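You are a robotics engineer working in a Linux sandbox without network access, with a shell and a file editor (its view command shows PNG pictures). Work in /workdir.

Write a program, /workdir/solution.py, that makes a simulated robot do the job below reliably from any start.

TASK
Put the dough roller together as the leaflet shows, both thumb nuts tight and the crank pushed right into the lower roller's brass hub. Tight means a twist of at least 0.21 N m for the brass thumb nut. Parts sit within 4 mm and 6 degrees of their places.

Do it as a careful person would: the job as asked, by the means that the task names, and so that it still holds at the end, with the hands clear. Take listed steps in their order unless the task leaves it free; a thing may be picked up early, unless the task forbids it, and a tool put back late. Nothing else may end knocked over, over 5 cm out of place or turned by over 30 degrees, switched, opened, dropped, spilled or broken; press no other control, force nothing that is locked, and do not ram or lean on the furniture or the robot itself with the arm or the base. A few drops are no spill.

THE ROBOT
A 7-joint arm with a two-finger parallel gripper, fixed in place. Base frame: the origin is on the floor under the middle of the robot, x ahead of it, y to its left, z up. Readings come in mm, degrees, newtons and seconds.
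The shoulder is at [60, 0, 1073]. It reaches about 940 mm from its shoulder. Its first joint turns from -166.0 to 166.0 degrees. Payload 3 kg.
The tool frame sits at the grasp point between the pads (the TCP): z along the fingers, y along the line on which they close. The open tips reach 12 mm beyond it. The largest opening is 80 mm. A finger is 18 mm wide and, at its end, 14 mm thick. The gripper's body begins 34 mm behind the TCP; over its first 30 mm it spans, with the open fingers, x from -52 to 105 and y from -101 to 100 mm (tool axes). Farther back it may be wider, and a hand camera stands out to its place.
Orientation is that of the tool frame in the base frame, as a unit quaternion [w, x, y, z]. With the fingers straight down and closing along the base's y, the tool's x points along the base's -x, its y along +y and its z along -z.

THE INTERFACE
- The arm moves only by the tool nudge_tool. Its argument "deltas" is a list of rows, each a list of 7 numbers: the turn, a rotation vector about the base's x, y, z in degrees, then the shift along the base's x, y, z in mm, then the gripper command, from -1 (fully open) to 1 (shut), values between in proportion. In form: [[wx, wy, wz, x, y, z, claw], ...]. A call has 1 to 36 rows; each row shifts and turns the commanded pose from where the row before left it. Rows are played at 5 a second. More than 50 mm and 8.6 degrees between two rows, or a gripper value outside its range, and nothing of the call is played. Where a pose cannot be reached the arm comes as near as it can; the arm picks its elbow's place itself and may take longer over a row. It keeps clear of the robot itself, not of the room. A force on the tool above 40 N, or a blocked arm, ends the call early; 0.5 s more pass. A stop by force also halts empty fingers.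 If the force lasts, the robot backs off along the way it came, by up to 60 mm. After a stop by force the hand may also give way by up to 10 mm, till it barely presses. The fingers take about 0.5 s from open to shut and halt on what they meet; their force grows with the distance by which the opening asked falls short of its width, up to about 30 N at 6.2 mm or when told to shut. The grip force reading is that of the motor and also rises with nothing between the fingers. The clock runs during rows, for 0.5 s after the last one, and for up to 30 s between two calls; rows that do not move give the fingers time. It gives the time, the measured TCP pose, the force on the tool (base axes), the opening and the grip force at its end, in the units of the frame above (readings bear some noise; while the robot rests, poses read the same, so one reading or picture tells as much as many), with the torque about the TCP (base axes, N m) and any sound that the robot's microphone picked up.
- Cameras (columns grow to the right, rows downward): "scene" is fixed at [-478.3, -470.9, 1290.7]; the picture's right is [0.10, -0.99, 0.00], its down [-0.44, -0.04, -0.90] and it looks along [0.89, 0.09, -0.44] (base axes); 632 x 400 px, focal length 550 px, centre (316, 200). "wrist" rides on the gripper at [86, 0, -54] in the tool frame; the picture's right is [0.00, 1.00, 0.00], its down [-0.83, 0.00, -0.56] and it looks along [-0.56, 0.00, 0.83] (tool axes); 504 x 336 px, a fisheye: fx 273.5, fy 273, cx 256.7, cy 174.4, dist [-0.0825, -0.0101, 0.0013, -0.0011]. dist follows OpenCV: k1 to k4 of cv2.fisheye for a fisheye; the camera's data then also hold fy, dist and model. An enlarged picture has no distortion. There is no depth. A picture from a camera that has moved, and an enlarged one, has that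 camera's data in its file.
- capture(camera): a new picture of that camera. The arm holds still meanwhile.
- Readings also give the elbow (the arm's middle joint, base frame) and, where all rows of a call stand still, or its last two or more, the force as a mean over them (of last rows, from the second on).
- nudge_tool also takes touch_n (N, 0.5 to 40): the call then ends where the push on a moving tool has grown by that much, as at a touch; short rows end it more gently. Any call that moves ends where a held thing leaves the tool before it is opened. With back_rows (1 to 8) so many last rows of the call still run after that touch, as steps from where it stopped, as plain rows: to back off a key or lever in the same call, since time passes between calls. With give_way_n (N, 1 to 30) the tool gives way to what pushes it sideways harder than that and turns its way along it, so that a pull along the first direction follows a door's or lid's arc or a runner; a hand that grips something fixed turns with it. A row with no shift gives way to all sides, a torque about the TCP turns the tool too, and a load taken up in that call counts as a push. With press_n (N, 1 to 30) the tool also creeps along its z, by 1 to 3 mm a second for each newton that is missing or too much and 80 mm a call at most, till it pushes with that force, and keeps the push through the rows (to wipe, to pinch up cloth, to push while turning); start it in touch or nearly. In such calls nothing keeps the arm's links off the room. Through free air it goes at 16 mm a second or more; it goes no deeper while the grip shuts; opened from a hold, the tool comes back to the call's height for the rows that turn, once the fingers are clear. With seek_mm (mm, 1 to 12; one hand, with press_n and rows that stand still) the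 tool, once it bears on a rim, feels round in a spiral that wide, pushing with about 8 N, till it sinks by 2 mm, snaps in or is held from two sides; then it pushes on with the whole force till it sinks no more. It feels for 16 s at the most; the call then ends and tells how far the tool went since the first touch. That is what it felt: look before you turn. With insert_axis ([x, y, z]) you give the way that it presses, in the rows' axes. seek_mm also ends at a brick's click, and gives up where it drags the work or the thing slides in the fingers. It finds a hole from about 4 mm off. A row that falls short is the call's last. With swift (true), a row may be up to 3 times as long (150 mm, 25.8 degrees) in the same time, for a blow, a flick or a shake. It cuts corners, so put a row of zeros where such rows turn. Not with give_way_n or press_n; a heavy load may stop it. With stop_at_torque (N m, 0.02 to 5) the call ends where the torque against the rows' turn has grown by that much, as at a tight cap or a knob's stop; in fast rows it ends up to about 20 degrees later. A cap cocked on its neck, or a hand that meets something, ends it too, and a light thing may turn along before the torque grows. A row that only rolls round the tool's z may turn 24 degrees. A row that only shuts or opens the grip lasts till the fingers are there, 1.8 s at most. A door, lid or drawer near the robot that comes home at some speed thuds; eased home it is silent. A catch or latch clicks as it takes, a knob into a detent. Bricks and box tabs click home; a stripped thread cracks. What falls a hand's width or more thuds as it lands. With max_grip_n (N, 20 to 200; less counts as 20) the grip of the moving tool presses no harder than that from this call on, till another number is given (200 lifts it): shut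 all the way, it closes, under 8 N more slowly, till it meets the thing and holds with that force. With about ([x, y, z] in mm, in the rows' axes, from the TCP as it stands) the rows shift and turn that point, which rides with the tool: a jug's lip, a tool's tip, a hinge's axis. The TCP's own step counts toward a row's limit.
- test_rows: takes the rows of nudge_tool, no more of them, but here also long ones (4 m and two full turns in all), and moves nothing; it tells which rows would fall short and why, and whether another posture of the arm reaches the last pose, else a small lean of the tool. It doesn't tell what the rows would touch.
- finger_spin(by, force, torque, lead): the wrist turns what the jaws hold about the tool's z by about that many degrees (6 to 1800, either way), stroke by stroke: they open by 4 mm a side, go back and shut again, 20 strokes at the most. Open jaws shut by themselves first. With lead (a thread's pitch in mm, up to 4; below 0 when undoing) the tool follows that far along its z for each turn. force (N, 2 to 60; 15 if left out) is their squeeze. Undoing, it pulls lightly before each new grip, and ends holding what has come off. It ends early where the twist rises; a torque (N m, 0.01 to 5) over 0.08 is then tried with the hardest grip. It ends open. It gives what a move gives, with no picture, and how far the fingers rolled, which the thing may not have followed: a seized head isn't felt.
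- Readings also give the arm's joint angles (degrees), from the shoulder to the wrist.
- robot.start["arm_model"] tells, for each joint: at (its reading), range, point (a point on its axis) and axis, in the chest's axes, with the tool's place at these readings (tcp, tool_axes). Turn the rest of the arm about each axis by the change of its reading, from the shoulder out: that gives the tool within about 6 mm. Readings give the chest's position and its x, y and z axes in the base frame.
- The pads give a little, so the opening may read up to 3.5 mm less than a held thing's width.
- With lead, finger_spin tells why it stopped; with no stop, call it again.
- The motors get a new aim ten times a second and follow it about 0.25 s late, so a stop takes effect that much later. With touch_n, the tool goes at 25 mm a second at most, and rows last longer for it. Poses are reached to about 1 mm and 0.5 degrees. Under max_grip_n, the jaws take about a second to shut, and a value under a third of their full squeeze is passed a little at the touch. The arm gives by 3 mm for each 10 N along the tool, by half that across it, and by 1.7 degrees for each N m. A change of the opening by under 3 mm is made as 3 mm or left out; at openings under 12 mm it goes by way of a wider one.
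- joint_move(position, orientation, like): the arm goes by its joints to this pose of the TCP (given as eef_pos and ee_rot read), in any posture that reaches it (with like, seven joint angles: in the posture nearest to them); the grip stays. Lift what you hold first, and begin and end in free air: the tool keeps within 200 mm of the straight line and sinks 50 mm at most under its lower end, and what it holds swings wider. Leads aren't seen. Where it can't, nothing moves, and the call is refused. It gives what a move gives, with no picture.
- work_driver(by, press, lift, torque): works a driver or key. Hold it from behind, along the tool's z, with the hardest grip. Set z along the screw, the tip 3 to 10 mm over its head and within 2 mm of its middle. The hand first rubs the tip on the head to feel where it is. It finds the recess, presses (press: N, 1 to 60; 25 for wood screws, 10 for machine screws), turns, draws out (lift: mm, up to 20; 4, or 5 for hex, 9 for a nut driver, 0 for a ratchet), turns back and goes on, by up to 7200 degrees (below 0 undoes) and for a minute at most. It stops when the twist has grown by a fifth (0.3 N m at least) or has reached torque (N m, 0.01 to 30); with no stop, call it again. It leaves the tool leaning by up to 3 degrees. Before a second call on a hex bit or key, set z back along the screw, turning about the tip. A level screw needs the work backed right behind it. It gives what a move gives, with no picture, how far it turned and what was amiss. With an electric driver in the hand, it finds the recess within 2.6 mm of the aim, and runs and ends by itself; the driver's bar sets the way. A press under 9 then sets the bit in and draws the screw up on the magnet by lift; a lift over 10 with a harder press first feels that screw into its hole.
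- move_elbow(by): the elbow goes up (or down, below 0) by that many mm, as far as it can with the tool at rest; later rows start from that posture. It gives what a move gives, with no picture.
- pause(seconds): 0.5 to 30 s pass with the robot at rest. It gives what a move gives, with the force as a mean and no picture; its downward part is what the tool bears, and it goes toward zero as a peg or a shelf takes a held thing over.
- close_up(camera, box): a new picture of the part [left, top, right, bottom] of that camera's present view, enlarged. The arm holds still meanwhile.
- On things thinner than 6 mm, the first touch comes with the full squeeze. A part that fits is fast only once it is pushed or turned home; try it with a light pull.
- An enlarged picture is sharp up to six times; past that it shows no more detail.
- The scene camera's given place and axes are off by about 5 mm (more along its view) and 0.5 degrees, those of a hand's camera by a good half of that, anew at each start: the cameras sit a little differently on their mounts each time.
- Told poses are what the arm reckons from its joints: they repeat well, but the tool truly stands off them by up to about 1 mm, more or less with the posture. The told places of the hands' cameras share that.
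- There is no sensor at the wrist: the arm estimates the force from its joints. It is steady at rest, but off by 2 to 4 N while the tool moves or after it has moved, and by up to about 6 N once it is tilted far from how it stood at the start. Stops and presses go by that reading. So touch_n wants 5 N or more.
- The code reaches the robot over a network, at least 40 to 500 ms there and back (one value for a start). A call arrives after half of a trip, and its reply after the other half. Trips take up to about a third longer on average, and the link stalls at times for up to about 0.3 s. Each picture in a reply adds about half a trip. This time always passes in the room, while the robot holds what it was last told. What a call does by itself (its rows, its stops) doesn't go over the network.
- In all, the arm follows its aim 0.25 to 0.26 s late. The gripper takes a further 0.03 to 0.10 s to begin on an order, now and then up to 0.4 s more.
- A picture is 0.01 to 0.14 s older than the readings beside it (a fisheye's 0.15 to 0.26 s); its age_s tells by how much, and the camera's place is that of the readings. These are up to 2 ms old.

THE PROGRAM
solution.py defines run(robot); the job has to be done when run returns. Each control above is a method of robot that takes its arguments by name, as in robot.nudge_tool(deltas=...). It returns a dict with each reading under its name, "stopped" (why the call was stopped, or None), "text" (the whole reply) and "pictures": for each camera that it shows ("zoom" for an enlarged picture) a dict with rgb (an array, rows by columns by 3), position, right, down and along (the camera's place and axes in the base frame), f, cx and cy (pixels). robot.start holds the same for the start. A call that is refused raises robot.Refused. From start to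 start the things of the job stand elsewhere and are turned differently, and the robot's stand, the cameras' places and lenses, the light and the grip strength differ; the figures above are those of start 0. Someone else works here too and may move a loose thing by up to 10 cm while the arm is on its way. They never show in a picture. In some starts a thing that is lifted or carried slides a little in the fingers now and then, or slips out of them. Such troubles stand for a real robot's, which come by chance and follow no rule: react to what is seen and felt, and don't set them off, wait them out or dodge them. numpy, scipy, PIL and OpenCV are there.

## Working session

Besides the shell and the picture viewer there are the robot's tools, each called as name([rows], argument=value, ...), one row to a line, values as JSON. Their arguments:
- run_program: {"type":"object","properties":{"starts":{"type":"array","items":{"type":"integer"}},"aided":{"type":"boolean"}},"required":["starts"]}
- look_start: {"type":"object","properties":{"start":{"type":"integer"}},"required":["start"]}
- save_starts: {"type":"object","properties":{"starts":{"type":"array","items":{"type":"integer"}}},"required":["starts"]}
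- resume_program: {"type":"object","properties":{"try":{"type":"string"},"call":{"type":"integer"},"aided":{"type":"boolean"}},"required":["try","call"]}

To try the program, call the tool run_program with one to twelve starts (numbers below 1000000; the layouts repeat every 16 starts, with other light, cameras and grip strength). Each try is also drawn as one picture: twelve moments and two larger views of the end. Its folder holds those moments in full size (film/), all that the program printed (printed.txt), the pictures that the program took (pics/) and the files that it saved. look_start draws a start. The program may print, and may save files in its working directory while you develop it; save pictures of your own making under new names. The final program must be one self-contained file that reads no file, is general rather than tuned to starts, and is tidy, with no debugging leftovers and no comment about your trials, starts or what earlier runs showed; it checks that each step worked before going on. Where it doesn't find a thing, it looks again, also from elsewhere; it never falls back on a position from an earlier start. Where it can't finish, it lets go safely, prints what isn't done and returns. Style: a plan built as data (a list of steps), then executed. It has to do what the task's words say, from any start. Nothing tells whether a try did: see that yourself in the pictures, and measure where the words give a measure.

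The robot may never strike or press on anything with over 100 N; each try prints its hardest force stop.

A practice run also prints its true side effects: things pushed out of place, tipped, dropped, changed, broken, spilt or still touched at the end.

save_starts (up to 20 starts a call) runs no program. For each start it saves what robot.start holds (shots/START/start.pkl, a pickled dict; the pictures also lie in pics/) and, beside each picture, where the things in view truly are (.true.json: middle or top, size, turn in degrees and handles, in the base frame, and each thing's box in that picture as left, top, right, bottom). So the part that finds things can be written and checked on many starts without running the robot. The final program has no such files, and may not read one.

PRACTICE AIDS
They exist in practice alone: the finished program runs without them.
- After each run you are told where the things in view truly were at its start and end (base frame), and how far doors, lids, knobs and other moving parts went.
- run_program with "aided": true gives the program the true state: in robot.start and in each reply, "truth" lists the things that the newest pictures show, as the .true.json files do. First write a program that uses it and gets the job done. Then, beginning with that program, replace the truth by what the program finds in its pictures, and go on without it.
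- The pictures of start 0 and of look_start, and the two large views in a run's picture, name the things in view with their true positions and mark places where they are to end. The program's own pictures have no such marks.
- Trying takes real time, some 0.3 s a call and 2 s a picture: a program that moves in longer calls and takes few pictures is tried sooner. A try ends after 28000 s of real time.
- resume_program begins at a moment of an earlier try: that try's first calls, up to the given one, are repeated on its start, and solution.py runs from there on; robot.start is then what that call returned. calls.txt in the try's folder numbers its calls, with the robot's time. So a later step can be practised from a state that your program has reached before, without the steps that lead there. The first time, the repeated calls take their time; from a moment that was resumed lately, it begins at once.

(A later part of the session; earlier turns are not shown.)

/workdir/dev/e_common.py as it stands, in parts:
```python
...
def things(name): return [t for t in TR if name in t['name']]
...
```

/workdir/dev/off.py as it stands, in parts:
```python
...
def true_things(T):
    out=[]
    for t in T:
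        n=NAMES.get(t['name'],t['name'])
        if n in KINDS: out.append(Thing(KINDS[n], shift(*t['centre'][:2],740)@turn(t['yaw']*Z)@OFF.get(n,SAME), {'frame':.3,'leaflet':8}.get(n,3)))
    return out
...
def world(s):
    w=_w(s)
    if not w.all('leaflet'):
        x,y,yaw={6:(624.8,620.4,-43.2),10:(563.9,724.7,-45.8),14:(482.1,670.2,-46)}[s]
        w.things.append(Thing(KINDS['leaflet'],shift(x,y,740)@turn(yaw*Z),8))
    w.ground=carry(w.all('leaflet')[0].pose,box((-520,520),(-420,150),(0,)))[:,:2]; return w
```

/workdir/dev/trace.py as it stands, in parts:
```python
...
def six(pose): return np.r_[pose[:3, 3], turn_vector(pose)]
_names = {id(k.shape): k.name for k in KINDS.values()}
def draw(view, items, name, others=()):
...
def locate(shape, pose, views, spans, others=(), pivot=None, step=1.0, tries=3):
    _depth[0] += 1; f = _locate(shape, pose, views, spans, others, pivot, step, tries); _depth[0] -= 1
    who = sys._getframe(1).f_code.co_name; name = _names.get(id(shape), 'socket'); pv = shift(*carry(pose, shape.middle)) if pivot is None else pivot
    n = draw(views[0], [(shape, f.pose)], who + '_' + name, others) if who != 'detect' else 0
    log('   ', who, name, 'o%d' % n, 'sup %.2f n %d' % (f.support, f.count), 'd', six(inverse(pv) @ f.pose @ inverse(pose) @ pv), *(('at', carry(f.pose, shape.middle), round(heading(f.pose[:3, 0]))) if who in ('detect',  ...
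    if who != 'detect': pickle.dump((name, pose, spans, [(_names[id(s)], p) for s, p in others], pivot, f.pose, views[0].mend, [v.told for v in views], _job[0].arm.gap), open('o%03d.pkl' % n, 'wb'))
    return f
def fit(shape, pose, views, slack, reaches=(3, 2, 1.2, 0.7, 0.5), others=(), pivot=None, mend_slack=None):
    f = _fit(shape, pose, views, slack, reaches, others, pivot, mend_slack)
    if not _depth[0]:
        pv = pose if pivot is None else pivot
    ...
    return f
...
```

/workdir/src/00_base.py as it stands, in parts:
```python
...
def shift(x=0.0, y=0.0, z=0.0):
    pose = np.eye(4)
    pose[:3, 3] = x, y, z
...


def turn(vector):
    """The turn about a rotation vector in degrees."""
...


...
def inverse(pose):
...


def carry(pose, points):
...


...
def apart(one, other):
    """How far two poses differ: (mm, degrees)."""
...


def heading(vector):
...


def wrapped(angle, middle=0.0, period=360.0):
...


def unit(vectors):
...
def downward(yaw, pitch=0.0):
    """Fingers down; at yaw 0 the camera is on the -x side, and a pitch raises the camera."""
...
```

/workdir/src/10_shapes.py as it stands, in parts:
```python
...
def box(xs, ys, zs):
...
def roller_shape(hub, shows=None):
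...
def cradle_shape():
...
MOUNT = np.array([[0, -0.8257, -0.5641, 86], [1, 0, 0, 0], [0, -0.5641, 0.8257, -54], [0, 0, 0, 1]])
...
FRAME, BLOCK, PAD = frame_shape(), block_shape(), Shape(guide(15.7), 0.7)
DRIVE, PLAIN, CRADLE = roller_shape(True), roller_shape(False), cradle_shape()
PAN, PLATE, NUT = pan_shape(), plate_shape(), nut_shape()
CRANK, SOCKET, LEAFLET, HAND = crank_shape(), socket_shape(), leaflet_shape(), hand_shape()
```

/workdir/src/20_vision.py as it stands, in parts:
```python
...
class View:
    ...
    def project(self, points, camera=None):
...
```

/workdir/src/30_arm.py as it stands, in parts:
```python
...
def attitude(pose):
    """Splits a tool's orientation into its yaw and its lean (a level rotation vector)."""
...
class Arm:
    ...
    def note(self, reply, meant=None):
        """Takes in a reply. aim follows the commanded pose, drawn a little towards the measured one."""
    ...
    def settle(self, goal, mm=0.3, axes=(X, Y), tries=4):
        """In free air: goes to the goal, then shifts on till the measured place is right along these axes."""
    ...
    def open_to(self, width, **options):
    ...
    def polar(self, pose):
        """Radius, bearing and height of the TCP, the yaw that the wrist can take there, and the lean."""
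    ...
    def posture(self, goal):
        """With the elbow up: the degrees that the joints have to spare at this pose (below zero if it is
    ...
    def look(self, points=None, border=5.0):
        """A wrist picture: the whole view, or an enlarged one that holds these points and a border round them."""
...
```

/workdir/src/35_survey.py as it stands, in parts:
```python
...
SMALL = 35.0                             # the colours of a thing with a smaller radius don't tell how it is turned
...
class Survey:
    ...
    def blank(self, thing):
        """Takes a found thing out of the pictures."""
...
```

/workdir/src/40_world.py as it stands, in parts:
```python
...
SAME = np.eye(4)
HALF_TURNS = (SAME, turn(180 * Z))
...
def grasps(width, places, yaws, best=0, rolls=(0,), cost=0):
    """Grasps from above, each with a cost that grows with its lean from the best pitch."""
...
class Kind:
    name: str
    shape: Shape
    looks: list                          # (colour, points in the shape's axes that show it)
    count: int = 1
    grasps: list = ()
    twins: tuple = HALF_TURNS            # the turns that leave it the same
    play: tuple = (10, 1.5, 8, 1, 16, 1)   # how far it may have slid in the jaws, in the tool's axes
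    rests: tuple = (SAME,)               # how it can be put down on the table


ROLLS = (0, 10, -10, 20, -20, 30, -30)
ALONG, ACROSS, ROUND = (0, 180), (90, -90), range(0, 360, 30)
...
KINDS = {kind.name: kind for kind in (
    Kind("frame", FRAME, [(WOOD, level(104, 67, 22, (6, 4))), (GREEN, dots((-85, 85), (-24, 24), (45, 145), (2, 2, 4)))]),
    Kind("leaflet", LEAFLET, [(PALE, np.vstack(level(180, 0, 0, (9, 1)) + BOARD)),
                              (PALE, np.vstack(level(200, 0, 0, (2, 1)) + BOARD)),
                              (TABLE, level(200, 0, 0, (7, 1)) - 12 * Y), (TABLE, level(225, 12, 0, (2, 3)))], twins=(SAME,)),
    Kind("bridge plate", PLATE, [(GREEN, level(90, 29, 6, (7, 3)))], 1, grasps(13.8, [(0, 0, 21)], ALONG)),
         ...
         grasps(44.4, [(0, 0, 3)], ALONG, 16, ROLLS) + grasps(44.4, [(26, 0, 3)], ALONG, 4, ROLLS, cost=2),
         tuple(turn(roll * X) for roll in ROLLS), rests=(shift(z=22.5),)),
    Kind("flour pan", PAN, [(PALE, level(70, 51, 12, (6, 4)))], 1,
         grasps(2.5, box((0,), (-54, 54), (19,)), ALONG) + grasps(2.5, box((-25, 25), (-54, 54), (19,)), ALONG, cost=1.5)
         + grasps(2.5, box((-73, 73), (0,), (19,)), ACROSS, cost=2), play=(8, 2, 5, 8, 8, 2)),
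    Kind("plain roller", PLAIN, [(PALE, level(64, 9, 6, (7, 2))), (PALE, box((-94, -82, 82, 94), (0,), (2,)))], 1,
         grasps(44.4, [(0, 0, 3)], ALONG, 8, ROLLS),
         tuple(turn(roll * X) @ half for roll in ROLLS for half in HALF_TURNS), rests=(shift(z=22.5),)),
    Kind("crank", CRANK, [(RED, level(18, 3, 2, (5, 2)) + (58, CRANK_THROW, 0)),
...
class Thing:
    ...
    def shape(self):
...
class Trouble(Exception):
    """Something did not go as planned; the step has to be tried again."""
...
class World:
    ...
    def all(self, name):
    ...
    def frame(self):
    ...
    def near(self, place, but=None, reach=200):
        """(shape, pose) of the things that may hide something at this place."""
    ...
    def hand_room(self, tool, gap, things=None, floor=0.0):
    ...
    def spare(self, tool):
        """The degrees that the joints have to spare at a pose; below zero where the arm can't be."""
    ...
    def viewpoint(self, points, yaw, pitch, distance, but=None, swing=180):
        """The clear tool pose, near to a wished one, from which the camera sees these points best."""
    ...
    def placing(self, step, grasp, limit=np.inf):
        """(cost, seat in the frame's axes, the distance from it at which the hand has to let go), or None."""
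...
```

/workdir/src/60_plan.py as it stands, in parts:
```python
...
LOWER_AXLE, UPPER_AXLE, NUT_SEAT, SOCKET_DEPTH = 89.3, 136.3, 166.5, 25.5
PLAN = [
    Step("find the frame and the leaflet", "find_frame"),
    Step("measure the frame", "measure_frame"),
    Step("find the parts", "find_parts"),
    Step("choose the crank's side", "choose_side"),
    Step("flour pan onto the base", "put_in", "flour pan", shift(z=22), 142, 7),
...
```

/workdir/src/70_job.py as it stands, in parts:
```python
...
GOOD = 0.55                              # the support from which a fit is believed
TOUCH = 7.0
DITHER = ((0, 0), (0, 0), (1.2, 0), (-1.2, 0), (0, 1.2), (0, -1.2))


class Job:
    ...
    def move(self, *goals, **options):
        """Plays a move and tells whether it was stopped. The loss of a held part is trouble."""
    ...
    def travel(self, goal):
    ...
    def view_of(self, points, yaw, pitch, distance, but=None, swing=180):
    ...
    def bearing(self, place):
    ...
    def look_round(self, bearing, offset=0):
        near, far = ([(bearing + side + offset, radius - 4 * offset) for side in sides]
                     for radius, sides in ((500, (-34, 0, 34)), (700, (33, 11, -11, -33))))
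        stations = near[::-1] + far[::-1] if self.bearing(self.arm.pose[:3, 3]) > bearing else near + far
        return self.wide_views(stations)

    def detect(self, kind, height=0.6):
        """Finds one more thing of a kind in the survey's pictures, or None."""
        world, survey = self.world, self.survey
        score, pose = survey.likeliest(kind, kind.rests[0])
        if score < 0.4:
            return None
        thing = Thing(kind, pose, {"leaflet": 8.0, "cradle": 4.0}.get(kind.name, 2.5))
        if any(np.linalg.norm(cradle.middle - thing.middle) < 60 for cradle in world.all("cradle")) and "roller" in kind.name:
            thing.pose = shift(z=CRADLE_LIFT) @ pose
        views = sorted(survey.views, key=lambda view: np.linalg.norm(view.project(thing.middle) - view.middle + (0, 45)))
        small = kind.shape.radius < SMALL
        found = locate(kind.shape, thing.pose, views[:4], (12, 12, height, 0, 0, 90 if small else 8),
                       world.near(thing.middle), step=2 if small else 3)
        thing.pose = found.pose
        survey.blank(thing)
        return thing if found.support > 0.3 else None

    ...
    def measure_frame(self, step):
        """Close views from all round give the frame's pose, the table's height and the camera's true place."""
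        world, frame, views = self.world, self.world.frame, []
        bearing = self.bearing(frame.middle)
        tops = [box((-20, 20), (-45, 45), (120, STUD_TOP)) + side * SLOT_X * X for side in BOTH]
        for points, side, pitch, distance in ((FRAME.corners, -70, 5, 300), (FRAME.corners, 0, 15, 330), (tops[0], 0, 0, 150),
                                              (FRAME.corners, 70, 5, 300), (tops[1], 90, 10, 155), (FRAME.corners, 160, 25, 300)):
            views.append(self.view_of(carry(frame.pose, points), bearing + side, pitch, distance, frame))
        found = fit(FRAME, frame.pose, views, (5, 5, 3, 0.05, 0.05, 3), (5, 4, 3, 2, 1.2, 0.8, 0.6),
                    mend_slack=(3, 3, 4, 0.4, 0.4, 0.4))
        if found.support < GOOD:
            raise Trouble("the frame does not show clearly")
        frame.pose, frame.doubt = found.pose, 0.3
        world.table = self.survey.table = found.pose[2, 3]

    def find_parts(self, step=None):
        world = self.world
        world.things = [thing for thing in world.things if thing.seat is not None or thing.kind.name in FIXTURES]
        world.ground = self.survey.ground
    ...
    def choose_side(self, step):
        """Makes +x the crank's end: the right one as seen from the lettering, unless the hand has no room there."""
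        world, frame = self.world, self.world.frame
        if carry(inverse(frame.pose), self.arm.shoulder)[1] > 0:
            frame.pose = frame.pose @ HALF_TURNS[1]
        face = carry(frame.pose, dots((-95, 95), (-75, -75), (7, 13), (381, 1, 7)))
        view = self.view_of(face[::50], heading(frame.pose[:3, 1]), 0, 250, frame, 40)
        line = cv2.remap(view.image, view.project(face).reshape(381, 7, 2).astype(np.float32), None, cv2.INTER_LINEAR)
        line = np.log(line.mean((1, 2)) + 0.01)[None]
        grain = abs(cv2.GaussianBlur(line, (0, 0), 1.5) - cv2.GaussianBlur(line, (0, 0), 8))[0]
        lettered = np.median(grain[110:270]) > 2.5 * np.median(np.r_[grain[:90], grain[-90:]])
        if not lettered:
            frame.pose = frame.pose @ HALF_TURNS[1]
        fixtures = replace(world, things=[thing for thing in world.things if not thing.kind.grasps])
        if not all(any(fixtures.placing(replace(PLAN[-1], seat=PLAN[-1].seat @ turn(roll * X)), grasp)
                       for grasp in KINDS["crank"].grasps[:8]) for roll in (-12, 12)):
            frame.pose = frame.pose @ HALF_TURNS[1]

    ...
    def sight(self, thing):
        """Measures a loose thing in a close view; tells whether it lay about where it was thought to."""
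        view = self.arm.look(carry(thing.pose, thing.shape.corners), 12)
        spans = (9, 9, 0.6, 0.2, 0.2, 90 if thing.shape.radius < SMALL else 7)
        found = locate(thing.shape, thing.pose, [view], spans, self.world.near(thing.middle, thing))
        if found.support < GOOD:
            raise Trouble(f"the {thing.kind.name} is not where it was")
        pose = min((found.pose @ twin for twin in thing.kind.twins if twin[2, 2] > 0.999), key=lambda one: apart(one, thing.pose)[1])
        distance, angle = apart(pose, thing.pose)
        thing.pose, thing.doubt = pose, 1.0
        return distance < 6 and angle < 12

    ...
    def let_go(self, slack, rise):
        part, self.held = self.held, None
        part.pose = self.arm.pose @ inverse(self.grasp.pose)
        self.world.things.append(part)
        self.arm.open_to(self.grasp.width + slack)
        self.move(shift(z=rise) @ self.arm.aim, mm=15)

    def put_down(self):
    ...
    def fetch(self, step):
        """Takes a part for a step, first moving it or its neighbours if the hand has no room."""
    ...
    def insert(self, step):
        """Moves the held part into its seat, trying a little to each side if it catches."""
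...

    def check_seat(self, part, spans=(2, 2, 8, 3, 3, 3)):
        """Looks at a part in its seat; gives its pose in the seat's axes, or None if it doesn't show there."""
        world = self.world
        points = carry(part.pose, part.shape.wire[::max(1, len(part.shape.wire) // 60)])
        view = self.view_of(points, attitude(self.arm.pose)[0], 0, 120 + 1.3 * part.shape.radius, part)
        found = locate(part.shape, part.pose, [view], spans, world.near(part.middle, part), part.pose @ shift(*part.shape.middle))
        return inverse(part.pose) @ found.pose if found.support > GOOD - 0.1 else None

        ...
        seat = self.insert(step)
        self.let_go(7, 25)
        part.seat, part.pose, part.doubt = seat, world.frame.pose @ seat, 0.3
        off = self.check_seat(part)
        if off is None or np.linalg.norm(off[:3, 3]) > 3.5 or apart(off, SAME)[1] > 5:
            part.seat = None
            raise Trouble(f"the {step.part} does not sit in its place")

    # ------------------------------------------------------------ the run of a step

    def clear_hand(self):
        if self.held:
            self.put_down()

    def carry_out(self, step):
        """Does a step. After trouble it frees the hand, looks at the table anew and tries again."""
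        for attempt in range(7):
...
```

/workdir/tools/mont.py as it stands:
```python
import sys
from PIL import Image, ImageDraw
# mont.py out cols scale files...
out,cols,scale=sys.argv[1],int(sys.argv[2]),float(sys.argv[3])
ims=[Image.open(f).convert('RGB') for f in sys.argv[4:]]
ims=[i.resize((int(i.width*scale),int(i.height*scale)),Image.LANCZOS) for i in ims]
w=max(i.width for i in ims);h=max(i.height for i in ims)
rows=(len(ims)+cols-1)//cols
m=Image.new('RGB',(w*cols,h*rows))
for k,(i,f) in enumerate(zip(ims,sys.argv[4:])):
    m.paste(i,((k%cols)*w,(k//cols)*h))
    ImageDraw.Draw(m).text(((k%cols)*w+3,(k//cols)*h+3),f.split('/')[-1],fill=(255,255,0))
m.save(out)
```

```bash
cd /workdir; grep -n -E "STEP|TROUBLE|stop|take|put_down" runs/021_start19/log.txt | cut -c1-200 | head -90; cat runs/021_start19/calls.txt | head -5
```

```text
1:   0 STEP #0 find the frame and the leaflet t 0.0 J [ 16 -22   2 148   1  54  18]
4:  37 STEP #18 measure the frame t 30.1 J [   2   13   18  115   -9   23 -174]
6:  58 STEP #31 find the parts t 66.4 J [  33   -9   21  141  -13   25 -148]
21:  84 STEP #31 choose the crank's side t 66.4 J [  33   -9   21  141  -13   25 -148]
23:  95 STEP #33 flour pan onto the base t 92.3 J [ 17  -6  39 153   7  32   2]
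24:  96   take flour pan [653.  354.4 750.5] cost 0.0 open 18.5
29: 142     stop #54 ommanded pose now lies on the row's line, as far along as the tool got [347.3, 395.0, 788.0] F [1.6, 0.1, 0.4] gap 2.9
32: 148 STEP #58 first lower bearing block t 142.6 J [  9  19  47 123 -26  56 -26]
33: 150   take bearing block [120.3 437.5 763.8] cost 0.5 open 40.8
40: 181 STEP #76 second lower bearing block t 179.8 J [ 13  19  47 124 -20  44 -75]
41: 182   take bearing block [288.9 314.5 764. ] cost 0.5 open 40.8
48: 212 STEP #94 drive roller t 214.2 J [ 20  11  22 129  -6  41 -81]
49: 212   take drive roller [189.9 631.8 768.3] cost 0.5 open 60.4
51: 224     stop #106 e held thing left the tool; the commanded pose is now the measured one [182.6, 640.7, 822.0] F [1.2, -1.7, -2.7] gap 0.0
52: 224   TROUBLE #106 take the drive roller slipped out of the fingers
65: 258   take drive roller [188.2 630.9 768.3] cost 0.0 open 60.4
72: 296 STEP #142 first upper bearing block t 313.5 J [ 67   6  -6 122   1  52 103]
73: 296   take bearing block [ 23.1 566.4 763.8] cost 0.0 open 40.8
75: 304   TROUBLE #145 take the bearing block is not where it was
87: 343   take bearing block [ 58.5 493.4 763.7] cost 0.0 open 40.8
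92: 383     stop #179 ommanded pose now lies on the row's line, as far along as the tool got [321.9, 492.6, 883.7] F [1.9, -0.5, -1.0] gap 24.9
95: 388 STEP #183 second upper bearing block t 402.6 J [ 52  19  11 112  -5  62  -1]
96: 389   take bearing block [487.7 519.7 763.7] cost 2.0 open 39.7
99: 401   put_down
100: 405     stop #196 e held thing left the tool; the commanded pose is now the measured one heard: thud [79.3, 530.8, 861.0] F [0.6, -1.0, -1.3] gap 0.0
101: 405   TROUBLE #196 put_down the bearing block slipped out of the fingers
112: 440   take bearing block [ 50.  490.8 763.8] cost 0.0 open 40.8
115: 460     stop #220 e held thing left the tool; the commanded pose is now the measured one heard: thud [260.2, 475.6, 989.2] F [0.2, -0.4, -2.1] gap 0.0
116: 460   TROUBLE #220 insert the bearing block slipped out of the fingers
127: 493   take bearing block [231.8 477.7 763.7] cost 0.0 open 40.8
132: 533     stop #256 ommanded pose now lies on the row's line, as far along as the tool got [447.4, 378.4, 881.0] F [1.0, -2.6, -0.1] gap 25.1
135: 537 STEP #260 plain roller t 560.1 J [ 20  18  26 115 -10  61   4]
136: 538   take plain roller [238.7 688.4 768.3] cost 1.25 open 60.4
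138: 542   TROUBLE #263 take the plain roller is not where it was
148: 570   take plain roller [239.  688.  768.4] cost 1.25 open 60.4
150: 581   TROUBLE #281 take the plain roller is not where it was
160: 614   take plain roller [239.  688.4 768.3] cost 1.25 open 60.4
162: 625   TROUBLE #299 take the plain roller is not where it was
172: 658   take plain roller [238.2 688.5 768.3] cost 1.25 open 60.4
174: 666   TROUBLE #317 take the plain roller is not where it was
184: 696   take plain roller [238.9 688.1 768.4] cost 1.25 open 60.4
186: 704   TROUBLE #335 take the plain roller is not where it was
197: 737   take plain roller [238.9 688.5 768.3] cost 1.25 open 60.4
199: 748   TROUBLE #353 take the plain roller is not where it was
209: 779   take plain roller [238.1 688.5 768.2] cost 1.25 open 60.4
211: 787   TROUBLE #371 take the plain roller is not where it was
1 1.0 s nudge_tool
2 3.6 s nudge_tool
3 3.7 s capture
4 5.2 s nudge_tool
5 7.4 s nudge_tool
```

```bash
cd /workdir; cp -r src src_bak1; python - <<'EOF'
import re
def sub(path, old, new, n=1):
    s=open(path).read(); assert s.count(old)>=1, (path, old); open(path,'w').write(s.replace(old,new) if n==0 else s.replace(old,new,n))
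W='src/40_world.py'; J='src/70_job.py'; S='src/10_shapes.py'; P='src/60_plan.py'
sub(S,'''DRIVE, PLAIN, CRADLE = roller_shape(True), roller_shape(False), cradle_shape()
''','''DRIVE, PLAIN, CRADLE = roller_shape(True), roller_shape(False), cradle_shape()
DRIVE_ENDS, PLAIN_ENDS = (roller_shape(hub, lambda p: abs(p[:, 0]) > 66) for hub in (True, False))
''')
sub(W,'''    rests: tuple = (SAME,)               # how it can be put down on the table
''','''    rests: tuple = (SAME,)               # how it can be put down on the table
    lying: Shape = None                  # its clear edges on the table, where these are not all of them
''')
sub(W,'''tuple(turn(roll * X) for roll in ROLLS), rests=(shift(z=22.5),)),''','''tuple(turn(roll * X) for roll in ROLLS), rests=(shift(z=22.5),), lying=DRIVE_ENDS),''')
sub(W,'''for half in HALF_TURNS), rests=(shift(z=22.5),)),''','''for half in HALF_TURNS), rests=(shift(z=22.5),), lying=PLAIN_ENDS),''')
sub(W,'''grasps(2.5, box((0,), (-54, 54), (19,)), ALONG) + grasps(2.5, box((-25, 25), (-54, 54), (19,)), ALONG, cost=1.5)
         + grasps(2.5, box((-73, 73), (0,), (19,)), ACROSS, cost=2), play=(8, 2, 5, 8, 8, 2)),''','''grasps(2.5, box((0,), (-53.7, 53.7), (19,)), ALONG) + grasps(2.5, box((-25, 25), (-53.7, 53.7), (19,)), ALONG, cost=1.5)
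         + grasps(2.5, box((-72.7, 72.7), (0,), (19,)), ACROSS, cost=2), play=(8, 1, 5, 8, 8, 2)),''')

sub(J,'''for radius, sides in ((500, (-34, 0, 34)), (700, (33, 11, -11, -33))))''','''for radius, sides in ((480, (-48, -16, 14, 42)), (700, (33, 11, -11, -33))))''')
sub(J,'''    def detect(self, kind, height=0.6):''','''    def refine(self, thing, height=0.6):
        """Fits a thing's edges to the survey's pictures; gives the support."""
        views = sorted(self.survey.views, key=lambda view: np.linalg.norm(view.project(thing.middle) - view.middle + (0, 45)))
        small = thing.shape.radius < SMALL
        found = locate(thing.shape, thing.pose, views[:4], (12, 12, height, 0, 0, 90 if small else 8),
                       self.world.near(thing.middle, thing), step=2 if small else 3)
        thing.pose = found.pose
        return found.support

    def detect(self, kind, height=0.6):''')
sub(J,'''        views = sorted(survey.views, key=lambda view: np.linalg.norm(view.project(thing.middle) - view.middle + (0, 45)))
        small = kind.shape.radius < SMALL
        found = locate(kind.shape, thing.pose, views[:4], (12, 12, height, 0, 0, 90 if small else 8),
                       world.near(thing.middle), step=2 if small else 3)
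        thing.pose = found.pose
        survey.blank(thing)
        return thing if found.support > 0.3 else None''','''        support = self.refine(thing, height)
        survey.blank(thing)
        return thing if support > 0.3 else None''')
sub(J,'''        world.table = self.survey.table = found.pose[2, 3]
''','''        world.table = self.survey.table = found.pose[2, 3]
        leaflet, = world.all("leaflet")
        leaflet.pose[2, 3], leaflet.doubt = world.table, 3.0
        self.refine(leaflet)
''')
sub(J,'''for grasp in KINDS["crank"].grasps[:8]) for roll in (-12, 12)):''','''for grasp in KINDS["crank"].grasps) for roll in (0,)):''')
sub(J,'''        found = locate(thing.shape, thing.pose, [view], spans, self.world.near(thing.middle, thing))
        if found.support < GOOD:''','''        found = locate(thing.kind.lying or thing.shape, thing.pose, [view], spans, self.world.near(thing.middle, thing))
        if found.support < GOOD - 0.1:''')
sub(J,'''        self.move(shift(z=rise) @ self.arm.aim, mm=15)
''','''        jaws = self.arm.pose[:3, 1]
        self.move(shift(*(rise * unit(Z - jaws[2] * jaws))) @ self.arm.aim, mm=15)
''')
s=open(J).read()
a=s.index('    def check_seat('); b=s.index('    # ------------------------------------------------------------ the run of a step')
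s=s[:a]+'''    def check_seat(self, step, part):
        """Looks at a part in its seat, from more sides if need be; tells whether it sits there."""
        world, views = self.world, []
        spans = (2, 2, 8, 3, 3, 3) if step.way[2] else (8, 1, 1, 180, 1, 1)
        pivot = part.pose @ shift(*part.shape.middle * step.way[2])
        points = carry(part.pose, part.shape.wire[::max(1, len(part.shape.wire) // 60)])
        if not step.way[2]:
            points = np.vstack([carry(part.pose @ turn(roll * X), part.shape.corners[::3]) for roll in ROUND])
        yaw = attitude(self.arm.pose)[0]
        for side in (0, 70, -70):
            views.append(self.view_of(points, yaw + side, 0, 120 + 1.3 * part.shape.radius, part, 40 if side else 180))
            found = locate(part.shape, part.pose, views, spans, world.near(part.middle, part), pivot)
            off = inverse(part.pose) @ found.pose
            tilt = np.degrees(np.arccos(min(1, off[0, 0]))) if not step.way[2] else apart(off, SAME)[1]
            if found.support > GOOD - 0.1 and np.linalg.norm(off[:3, 3]) < 3 and tilt < 5:
                part.pose = part.pose if step.way[2] else found.pose
                return True
        return False

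    def put_in(self, step):
        self.fetch(step)
        part, world = self.held, self.world
        seat = self.insert(step)
        self.let_go(7, 25)
        part.seat, part.pose, part.doubt = seat, world.frame.pose @ seat, 0.3
        if not self.check_seat(step, part):
            part.seat = None
            raise Trouble(f"the {step.part} does not sit in its place")

    def put_crank(self, step):
        """Measures how the hub's square socket is turned, then fits the crank to it."""
        world = self.world
        frame, (roller,) = world.frame.pose, world.all(\"drive roller\")
        mouth = frame @ step.seat @ shift(SOCKET_DEPTH)
        points = carry(mouth, box((-20, 0), (-12, 12), (-12, 12)))
        views = [self.view_of(points, heading(-frame[:3, 0]) + side, -20, 165, roller, 40) for side in (-20, 20)]
        others = world.near(mouth[:3, 3], roller)
        found = max((fit(SOCKET, mouth @ turn(roll * X), views, (2, 1, 1, 10, 0.3, 0.3), others=others)
                     for roll in range(-45, 45, 15)), key=lambda one: one.support)
        if found.support < GOOD:
            raise Trouble("the hub's socket does not show clearly")
        self.put_in(replace(step, seat=inverse(frame) @ found.pose @ shift(-SOCKET_DEPTH)))

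    # ------------------------------------------------------------ the thumb nuts

    def over_nut(self, nut):
        """Goes over a nut on its stud and measures it; gives the tool pose that grips it and the nut's height."""
        world = self.world
        stud = world.frame.pose @ shift(*nut.seat[:2, 3], NUT_SEAT)
        tool = shift(*carry(stud, 15.5 * Z)) @ downward(self.bearing(stud[:3, 3]))
        self.travel(shift(z=42) @ tool)
        view = self.arm.look(carry(stud, box((-16, 16), (-16, 16), (0, 26))))
        found = max((fit(NUT, stud @ shift(z=z), [view], (0.4, 0.4, 3, 0.5, 0.5, 0)) for z in (0, 3, 6, 9)),
                    key=lambda one: one.support)
        if found.support < GOOD:
            raise Trouble("a thumb nut does not show on its stud")
        height = found.pose[2, 3] - stud[2, 3]
        nut.seat = shift(*nut.seat[:2, 3], NUT_SEAT + height)
        nut.pose = world.frame.pose @ nut.seat
        return shift(z=height) @ tool, height

    def screw_down(self, nut, torque, lowest):
        """Turns a nut till the twist reaches the torque or the nut that height; tells how far it turned."""
        arm, rolled = self.arm, 0.0
        arm.open_to(44)
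        for _ in range(8):
            tool, height = self.over_nut(nut)
            if height < lowest + 0.4:
                return rolled
            arm.settle(shift(z=14) @ tool)
            self.move(shift(z=-14) @ arm.aim, touch_n=TOUCH, mm=5)
            degrees = float(np.clip(360 * (height - lowest) / THREAD, 30, 900))
            reply = arm.note(self.robot.finger_spin(by=degrees, force=15, torque=torque, lead=THREAD))
            arm.open_to(44)
            self.move(shift(z=25) @ arm.aim, mm=15)
            rolled += reply["fingers rolled"]
            if "rose" in (reply["stopped"] or ""):
                if height - THREAD * reply["fingers rolled"] / 360 > 2.5:
                    raise Trouble("a thumb nut jams before it is down")
                return rolled
        raise Trouble("a thumb nut does not run down its stud")

    def tighten(self, step):
        """Runs one nut down to the plate, then tightens the two in turn till neither gives any more."""
        first, second = self.world.all("thumb nut")
        self.screw_down(first, SNUG, -0.5)
        for visit, nut in enumerate((second, first) * 4):
            if self.screw_down(nut, TIGHT, -5.0) < 45 and visit > 1:
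                return
        raise Trouble("the thumb nuts do not get tight")

'''+s[b:]
s=s.replace('''TOUCH = 7.0
''','''TOUCH = 7.0
THREAD = 1.25                            # the studs' pitch
SNUG, TIGHT = 0.08, 0.3                  # N m
''')
open(J,'w').write(s)

T='dev/trace.py'
sub(T,"_names = {id(k.shape): k.name for k in KINDS.values()}","_names = {id(s): k.name for k in KINDS.values() for s in (k.shape, k.lying) if s}")
sub(T,"who != 'detect'","who != 'refine'",0)
sub(T,"('detect', 'sight')","('refine', 'sight')")
sub('dev/off.py',"'leaflet':8}","'leaflet':3}")
sub('dev/off.py',"turn(yaw*Z),8))","turn(yaw*Z),3))")
EOF
./build.sh; cat > dev/t_crank.py <<'EOF'
from off import *
for s in map(int,sys.argv[1:]):
    w=world(s); arm=w.arm
    w.things=[t for t in w.things if not t.kind.grasps]
    for step in PLAN[:-1]:
        if step.part: w.things.append(Thing(KINDS[step.part],w.frame.pose@step.seat,.3,step.seat))
    F=w.frame.pose; step=PLAN[-1]; out=[]
    mouth=F@step.seat@shift(SOCKET_DEPTH); pts=carry(mouth,box((-20,0),(-12,12),(-12,12))); vs=[]
    for side in (-20,20):
        try:
            t=w.viewpoint(pts,heading(-F[:3,0])+side,-20,165,w.all('drive roller')[0],40); e=carry(inverse(mouth),(t@MOUNT)[:3,3]); vs.append(e.round())
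        except Trouble: vs.append(None)
    for roll in range(-45,45,10):
        st=replace(step,seat=step.seat@turn(roll*X))
        out.append(sum(w.placing(st,g) is not None for g in KINDS['crank'].grasps[:22]))
    print(s,'hub polar',arm.polar(mouth@downward(0))[:2],'xdir rel',round(wrapped(heading(F[:3,0])-arm.polar(mouth@downward(0))[1])),vs,out,flush=True)
EOF
cd dev; (python t_crank.py 0 1 2 3 4 5 6 7 > /tmp/a.txt &  python t_crank.py 8 9 10 11 12 13 14 15 > /tmp/b.txt; wait); cat /tmp/a.txt /tmp/b.txt
```

```text
1514 solution.py
0 hub polar [592.3 -54.7] xdir rel -74 [array([116., -46.,  96.]), array([116.,  46.,  96.])] [4, 12, 18, 18, 16, 5, 5, 6, 9]
1 hub polar [551.   35.2] xdir rel -66 [array([116., -46.,  96.]), array([116.,  46.,  96.])] [2, 0, 6, 18, 16, 5, 5, 6, 9]
2 hub polar [632.8  45.6] xdir rel -91 [array([116., -46.,  96.]), array([116.,  46.,  96.])] [4, 0, 18, 18, 16, 5, 5, 6, 9]
3 hub polar [546.   40.1] xdir rel -82 [array([116., -46.,  96.]), array([116.,  46.,  96.])] [10, 18, 18, 18, 16, 5, 5, 6, 9]
4 hub polar [584.9  46.3] xdir rel -103 [array([116., -46.,  96.]), array([116.,  46.,  96.])] [12, 18, 18, 18, 16, 5, 5, 6, 8]
5 hub polar [467.   39.2] xdir rel -83 [array([116., -46.,  96.]), array([116.,  46.,  96.])] [14, 18, 18, 18, 16, 5, 5, 6, 4]
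6 hub polar [711.8  47.5] xdir rel 2 [array([101.,  -0., 122.]), array([101.,  -0., 122.])] [0, 7, 8, 10, 8, 2, 1, 1, 2]
7 hub polar [451.2  35.6] xdir rel -87 [array([116., -46.,  96.]), array([116.,  46.,  96.])] [14, 18, 18, 18, 16, 5, 5, 6, 4]
8 hub polar [602.   62.3] xdir rel 74 [array([116.,  46.,  96.]), array([116.,  46.,  96.])] [7, 9, 12, 12, 11, 2, 4, 6, 9]
9 hub polar [554.8  -3.8] xdir rel -101 [array([116., -46.,  96.]), array([116.,  46.,  96.])] [14, 18, 18, 18, 16, 5, 5, 6, 6]
10 hub polar [451.2  49.4] xdir rel 174 [array([116., -46.,  96.]), array([116.,  46.,  96.])] [10, 8, 8, 9, 13, 5, 4, 4, 8]
11 hub polar [767.6  46.1] xdir rel -6 [None, None] [0, 0, 0, 0, 0, 0, 0, 0, 0]
12 hub polar [656.4  45. ] xdir rel -97 [array([116., -46.,  96.]), array([116.,  46.,  96.])] [6, 0, 2, 18, 16, 5, 5, 6, 9]
13 hub polar [573.8  50.5] xdir rel 168 [array([116., -46.,  96.]), array([116.,  46.,  96.])] [10, 8, 8, 14, 16, 5, 4, 6, 9]
14 hub polar [450.2  72.3] xdir rel 127 [array([116., -46.,  96.]), array([116.,  46.,  96.])] [7, 0, 2, 16, 14, 5, 5, 6, 9]
15 hub polar [330.8  11.9] xdir rel -173 [None, array([ 73., 144., 120.])] [7, 8, 8, 8, 2, 0, 0, 0, 0]
```

```bash
cd /workdir/dev; cat > t11.py <<'EOF'
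from off import *
for s in (6,11,13,15):
    w=world(s); arm=w.arm
    w.things=[t for t in w.things if not t.kind.grasps]
    for step in PLAN[:-1]:
        if step.part: w.things.append(Thing(KINDS[step.part],w.frame.pose@step.seat,.3,step.seat))
    F=w.frame.pose; step=PLAN[-1]; L=w.all('leaflet')[0]
    print(s,'frame',F[:3,3],heading(F[:3,0]),'leaflet in frame',carry(inverse(F),L.pose[:3,3]),heading((inverse(F)@L.pose)[:3,0]),'handle in leaflet',carry(inverse(L.pose)@F,[152,54,89]),carry(inverse(L.pose)@F,[152,-54,89]))
    if s==11:
      for g in KINDS['crank'].grasps[:22]:
        for tw in (0,):
            tool=F@step.seat@turn(tw*X)@g.pose; h=shift(*(step.hover*F[:3,0]))@tool
            print(g.cost, attitude(inverse(F)@tool), 'fitted %.1f leaflet %.1f %.1f'%(w.hand_room(tool,22,[w.frame]+w.built),w.hand_room(tool,22,[L]),w.hand_room(h,22,[L])),'joint %.1f %.1f spare %.1f'%(arm.posture(tool)[0],arm.posture(h)[0],w.spare(h)))
EOF
python t11.py; ls /workdir/shots/11/pics
```

```text
6 frame [459. 430. 740.] 49.00000000000001 leaflet in frame [252.5  -0.2   0. ] -92.19999999999999 handle in leaflet [ -50.3 -102.5   89. ] [ 57.6 -98.3  89. ]
11 frame [496. 473. 740.] 40.0 leaflet in frame [167.    2.4   0. ] -87.00000000000001 handle in leaflet [-52.3 -12.3  89. ] [ 55.5 -18.   89. ]
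0.0 (np.float64(-1.1324006703484826e-15), array([-0., -0.,  0.])) fitted 4.8 leaflet 25.3 -3.4 joint -3.6 -1.0 spare -1.0
0.5 (np.float64(-5.3416292335334036e-15), array([ 0.,  4., -0.])) fitted 4.0 leaflet 21.0 -7.7 joint -1.0 -1.0 spare -1.0
0.5 (np.float64(-5.346918511165304e-15), array([-0., -4.,  0.])) fitted 4.8 leaflet 27.0 1.1 joint 8.8 -1.0 spare -1.0
1.0 (np.float64(-3.0779252616342894e-15), array([-0.,  8.,  0.])) fitted 1.3 leaflet 16.7 -12.0 joint -1.0 -1.0 spare -1.0
1.0 (np.float64(-3.09680506476041e-15), array([-0., -8.,  0.])) fitted 1.4 leaflet 27.0 5.7 joint 16.3 -12.9 spare -12.9
1.5 (np.float64(-2.522682456979778e-15), array([-0., 12.,  0.])) fitted 0.4 leaflet 12.7 -16.0 joint -1.0 -1.0 spare -1.0
1.5 (np.float64(-2.506591977499282e-15), array([  0., -12.,   0.])) fitted -2.6 leaflet 27.0 7.4 joint 22.4 3.3 spare 3.3
2.0 (np.float64(-1.9466367064208716e-15), array([ 0., 16., -0.])) fitted 0.4 leaflet 8.8 -19.9 joint -1.0 -1.0 spare -1.0
2.0 (np.float64(-1.9845818553074736e-15), array([ -0., -16.,   0.])) fitted -6.6 leaflet 27.0 7.2 joint 27.7 11.8 spare 11.8
3.0 (np.float64(-5.858600361142476e-15), array([ 0., 24., -0.])) fitted 0.4 leaflet 1.7 -27.0 joint -1.0 -1.0 spare -1.0
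4.0 (np.float64(-4.161622295603493e-16), array([ 0., 32., -0.])) fitted 2.1 leaflet -10.5 -37.1 joint -1.0 -1.0 spare -1.0
0.0 (np.float64(180.0), array([ 0.,  0., -0.])) fitted 3.3 leaflet -14.8 -42.2 joint -3.5 -1.0 spare -1.0
0.5 (np.float64(180.0), array([-0., -4.,  0.])) fitted 2.0 leaflet -6.9 -35.6 joint 8.9 -1.0 spare -1.0
0.5 (np.float64(180.0), array([ 0.,  4., -0.])) fitted 6.5 leaflet -22.4 -47.4 joint -1.0 -1.0 spare -1.0
1.0 (np.float64(180.0), array([-0., -8.,  0.])) fitted 1.4 leaflet 0.7 -28.0 joint 16.4 -12.6 spare -12.6
1.0 (np.float64(180.0), array([ 0.,  8., -0.])) fitted 9.8 leaflet -29.7 -51.1 joint -1.0 -1.0 spare -1.0
1.5 (np.float64(180.0), array([ -0., -12.,   0.])) fitted -2.6 leaflet 7.5 -21.2 joint 22.4 3.4 spare 3.4
1.5 (np.float64(180.0), array([ 0., 12., -0.])) fitted 13.4 leaflet -36.6 -52.0 joint -1.0 -1.0 spare -1.0
2.0 (np.float64(180.0), array([ -0., -16.,   0.])) fitted -6.6 leaflet 14.5 -14.2 joint 27.7 11.9 spare 11.9
2.0 (np.float64(180.0), array([ 0., 16., -0.])) fitted 16.2 leaflet -43.1 -54.0 joint -1.0 -1.0 spare -1.0
3.0 (np.float64(180.0), array([ -0., -24.,   0.])) fitted -12.9 leaflet 27.0 0.1 joint 35.2 22.3 spare 10.7
4.0 (np.float64(180.0), array([ -0., -32.,   0.])) fitted -19.4 leaflet 27.0 7.2 joint 40.4 29.0 spare -10.4
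13 frame [522. 522. 740.] -141.0 leaflet in frame [-144.2  -86.8    0. ] 94.0 handle in leaflet [ 119.8 -305.3   89. ] [  12.1 -297.7   89. ]
15 frame [502. 109. 740.] -161.0 leaflet in frame [-188.6  210.5    0. ] 66.0 handle in leaflet [  -4.4 -374.8   89. ] [-103.1 -418.7   89. ]
000_scene.json
000_scene.png
000_scene.true.json
000_wrist.json
000_wrist.png
000_wrist.true.json
```

look_start(start=11)

```text
time_s: 0.0
eef_pos: [401.7, 328.9, 1040.6]
ee_rot: [0.0, 0.0, 1.0, 0.0]
ft_force: [0.0, 0.0, 0.0]
wrist_torque: [0.0, 0.0, 0.0]
finger_gap: 80.1
grip_force: 0.0
joint angles: [43.8, -10.4, 0.1, 135.2, 0.0, 55.3, 43.9]
elbow: [76.8, 17.1, 1398.7]
chest position: [-0.1, 0.2, 1073.0]
chest axes: [[1.0, 0.0, 0.0], [0.0, 1.0, 0.0], [0.0, 0.0, 1.0]]
pictures: runs/022_start11/pics/000_scene.png, runs/022_start11/pics/000_wrist.png
```

View /workdir/runs/022_start11/pics/000_scene.png

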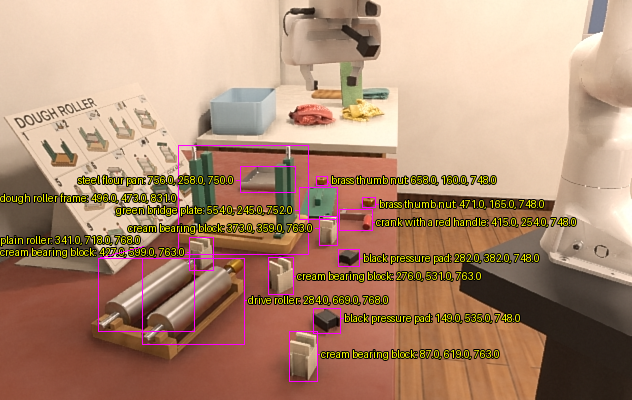

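```bash
cd /workdir; cat shots/11/pics/000_scene.true.json | head -c 2500; echo; ls *.png /tmp/*.png 2>/dev/null; ls runs/00[2-7]*/pics | head -40
```

```text
{"time_s": 0.0, "things": [{"name": "dough roller frame", "centre": [496.0, 473.0, 831.0], "size": [224.0, 150.0, 182.0], "yaw": 40.0, "tilt": 0, "foot_top_z": [740.0, 922.0], "box": [178, 145, 308, 254]}, {"name": "steel flour pan", "centre": [756.0, 258.0, 750.0], "size": [148.0, 110.0, 20.0], "yaw": -47.0, "tilt": 0, "foot_top_z": [740.0, 760.0], "box": [240, 166, 295, 192]}, {"name": "cream bearing block", "centre": [427.0, 599.0, 763.0], "size": [25.0, 32.0, 47.0], "yaw": 29.0, "tilt": 0, "foot_top_z": [740.0, 787.0], "box": [189, 237, 213, 270]}, {"name": "cream bearing block", "centre": [276.0, 531.0, 763.0], "size": [25.0, 32.0, 47.0], "yaw": -170.0, "tilt": 0, "foot_top_z": [740.0, 787.0], "box": [268, 257, 293, 294]}, {"name": "cream bearing block", "centre": [373.0, 359.0, 763.0], "size": [25.0, 32.0, 47.0], "yaw": -146.0, "tilt": 0, "foot_top_z": [740.0, 787.0], "box": [319, 216, 337, 245]}, {"name": "cream bearing block", "centre": [87.0, 619.0, 763.0], "size": [25.0, 32.0, 47.0], "yaw": 33.0, "tilt": 0, "foot_top_z": [740.0, 787.0], "box": [289, 331, 317, 381]}, {"name": "black pressure pad", "centre": [282.0, 382.0, 748.0], "size": [25.0, 32.0, 16.0], "yaw": -160.0, "tilt": 0, "foot_top_z": [740.0, 756.0], "box": [338, 249, 359, 266]}, {"name": "black pressure pad", "centre": [149.0, 535.0, 748.0], "size": [25.0, 32.0, 16.0], "yaw": -87.0, "tilt": 0, "foot_top_z": [740.0, 756.0], "box": [313, 308, 340, 333]}, {"name": "drive roller", "centre": [284.0, 669.0, 768.0], "size": [227.0, 45.0, 45.0], "yaw": -59.0, "tilt": 11, "foot_top_z": [741.0, 794.0], "box": [142, 258, 244, 344]}, {"name": "plain roller",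 "centre": [341.0, 718.0, 768.0], "size": [202.0, 45.0, 45.0], "yaw": -59.0, "tilt": 11, "foot_top_z": [741.0, 794.0], "box": [98, 258, 194, 331]}, {"name": "green bridge plate", "centre": [554.0, 245.0, 752.0], "size": [196.0, 72.0, 24.0], "yaw": -42.0, "tilt": 0, "foot_top_z": [740.0, 764.0], "box": [299, 187, 337, 219]}, {"name": "crank with a red handle", "centre": [415.0, 254.0, 748.0], "size": [85.0, 70.0, 16.0], "yaw": 134.0, "tilt": 0, "foot_top_z": [740.0, 756.0], "box": [339, 209, 372, 230]}, {"name": "brass thumb nut", "centre": [471.0, 165.0, 748.0], "size": [30.0, 29.0, 17.0], "yaw": -57.0, "tilt": 0, "foot_top_z": [740.0, 757.0], "box": [362, 197, 375, 207]}, {"name": "brass thumb nut", "centre": [658.0, 160.0, 748.0], "size": [30.0, 29.0, 17.0], "yaw": -140.0, "tilt": 0, "foot_top_z": [740.0, 757.0], "box": [316, 176, 327, 185]}
/tmp/a.png
/tmp/b.png
/tmp/m.png
/tmp/m2.png
/tmp/m3.png
/tmp/m_scene0.png
/tmp/m_scene1.png
/tmp/m_wrist0.png
/tmp/m_wrist1.png
runs/002_start2/pics:
000_scene.json
000_scene.png
000_wrist.json
000_wrist.png

runs/003_start2/pics:
000_scene.json
000_scene.png
000_wrist.json
000_wrist.png
001_zoom.json
001_zoom.png
002_zoom.json
002_zoom.png
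003_zoom.json
003_zoom.png
004_zoom.json
004_zoom.png
005_zoom.json
005_zoom.png
006_zoom.json
006_zoom.png
007_zoom.json
007_zoom.png
008_zoom.json
008_zoom.png
009_zoom.json
009_zoom.png
010_zoom.json
010_zoom.png

runs/004_start2/pics:
000_scene.json
000_scene.png
000_wrist.json
000_wrist.png
003_wrist.json
003_wrist.png
005_zoom.json
```

```bash
cd /workdir; python tools/mont.py /tmp/a.png 4 0.5 runs/003_start2/pics/*zoom.png runs/004_start2/pics/*zoom.png; python -c "
from PIL import Image; print(Image.open('/tmp/a.png').size)"; ls runs/004_start2/pics/*.png
```

```text
(1264, 756)
runs/004_start2/pics/000_scene.png
runs/004_start2/pics/000_wrist.png
runs/004_start2/pics/003_wrist.png
runs/004_start2/pics/005_zoom.png
runs/004_start2/pics/006_scene.png
```

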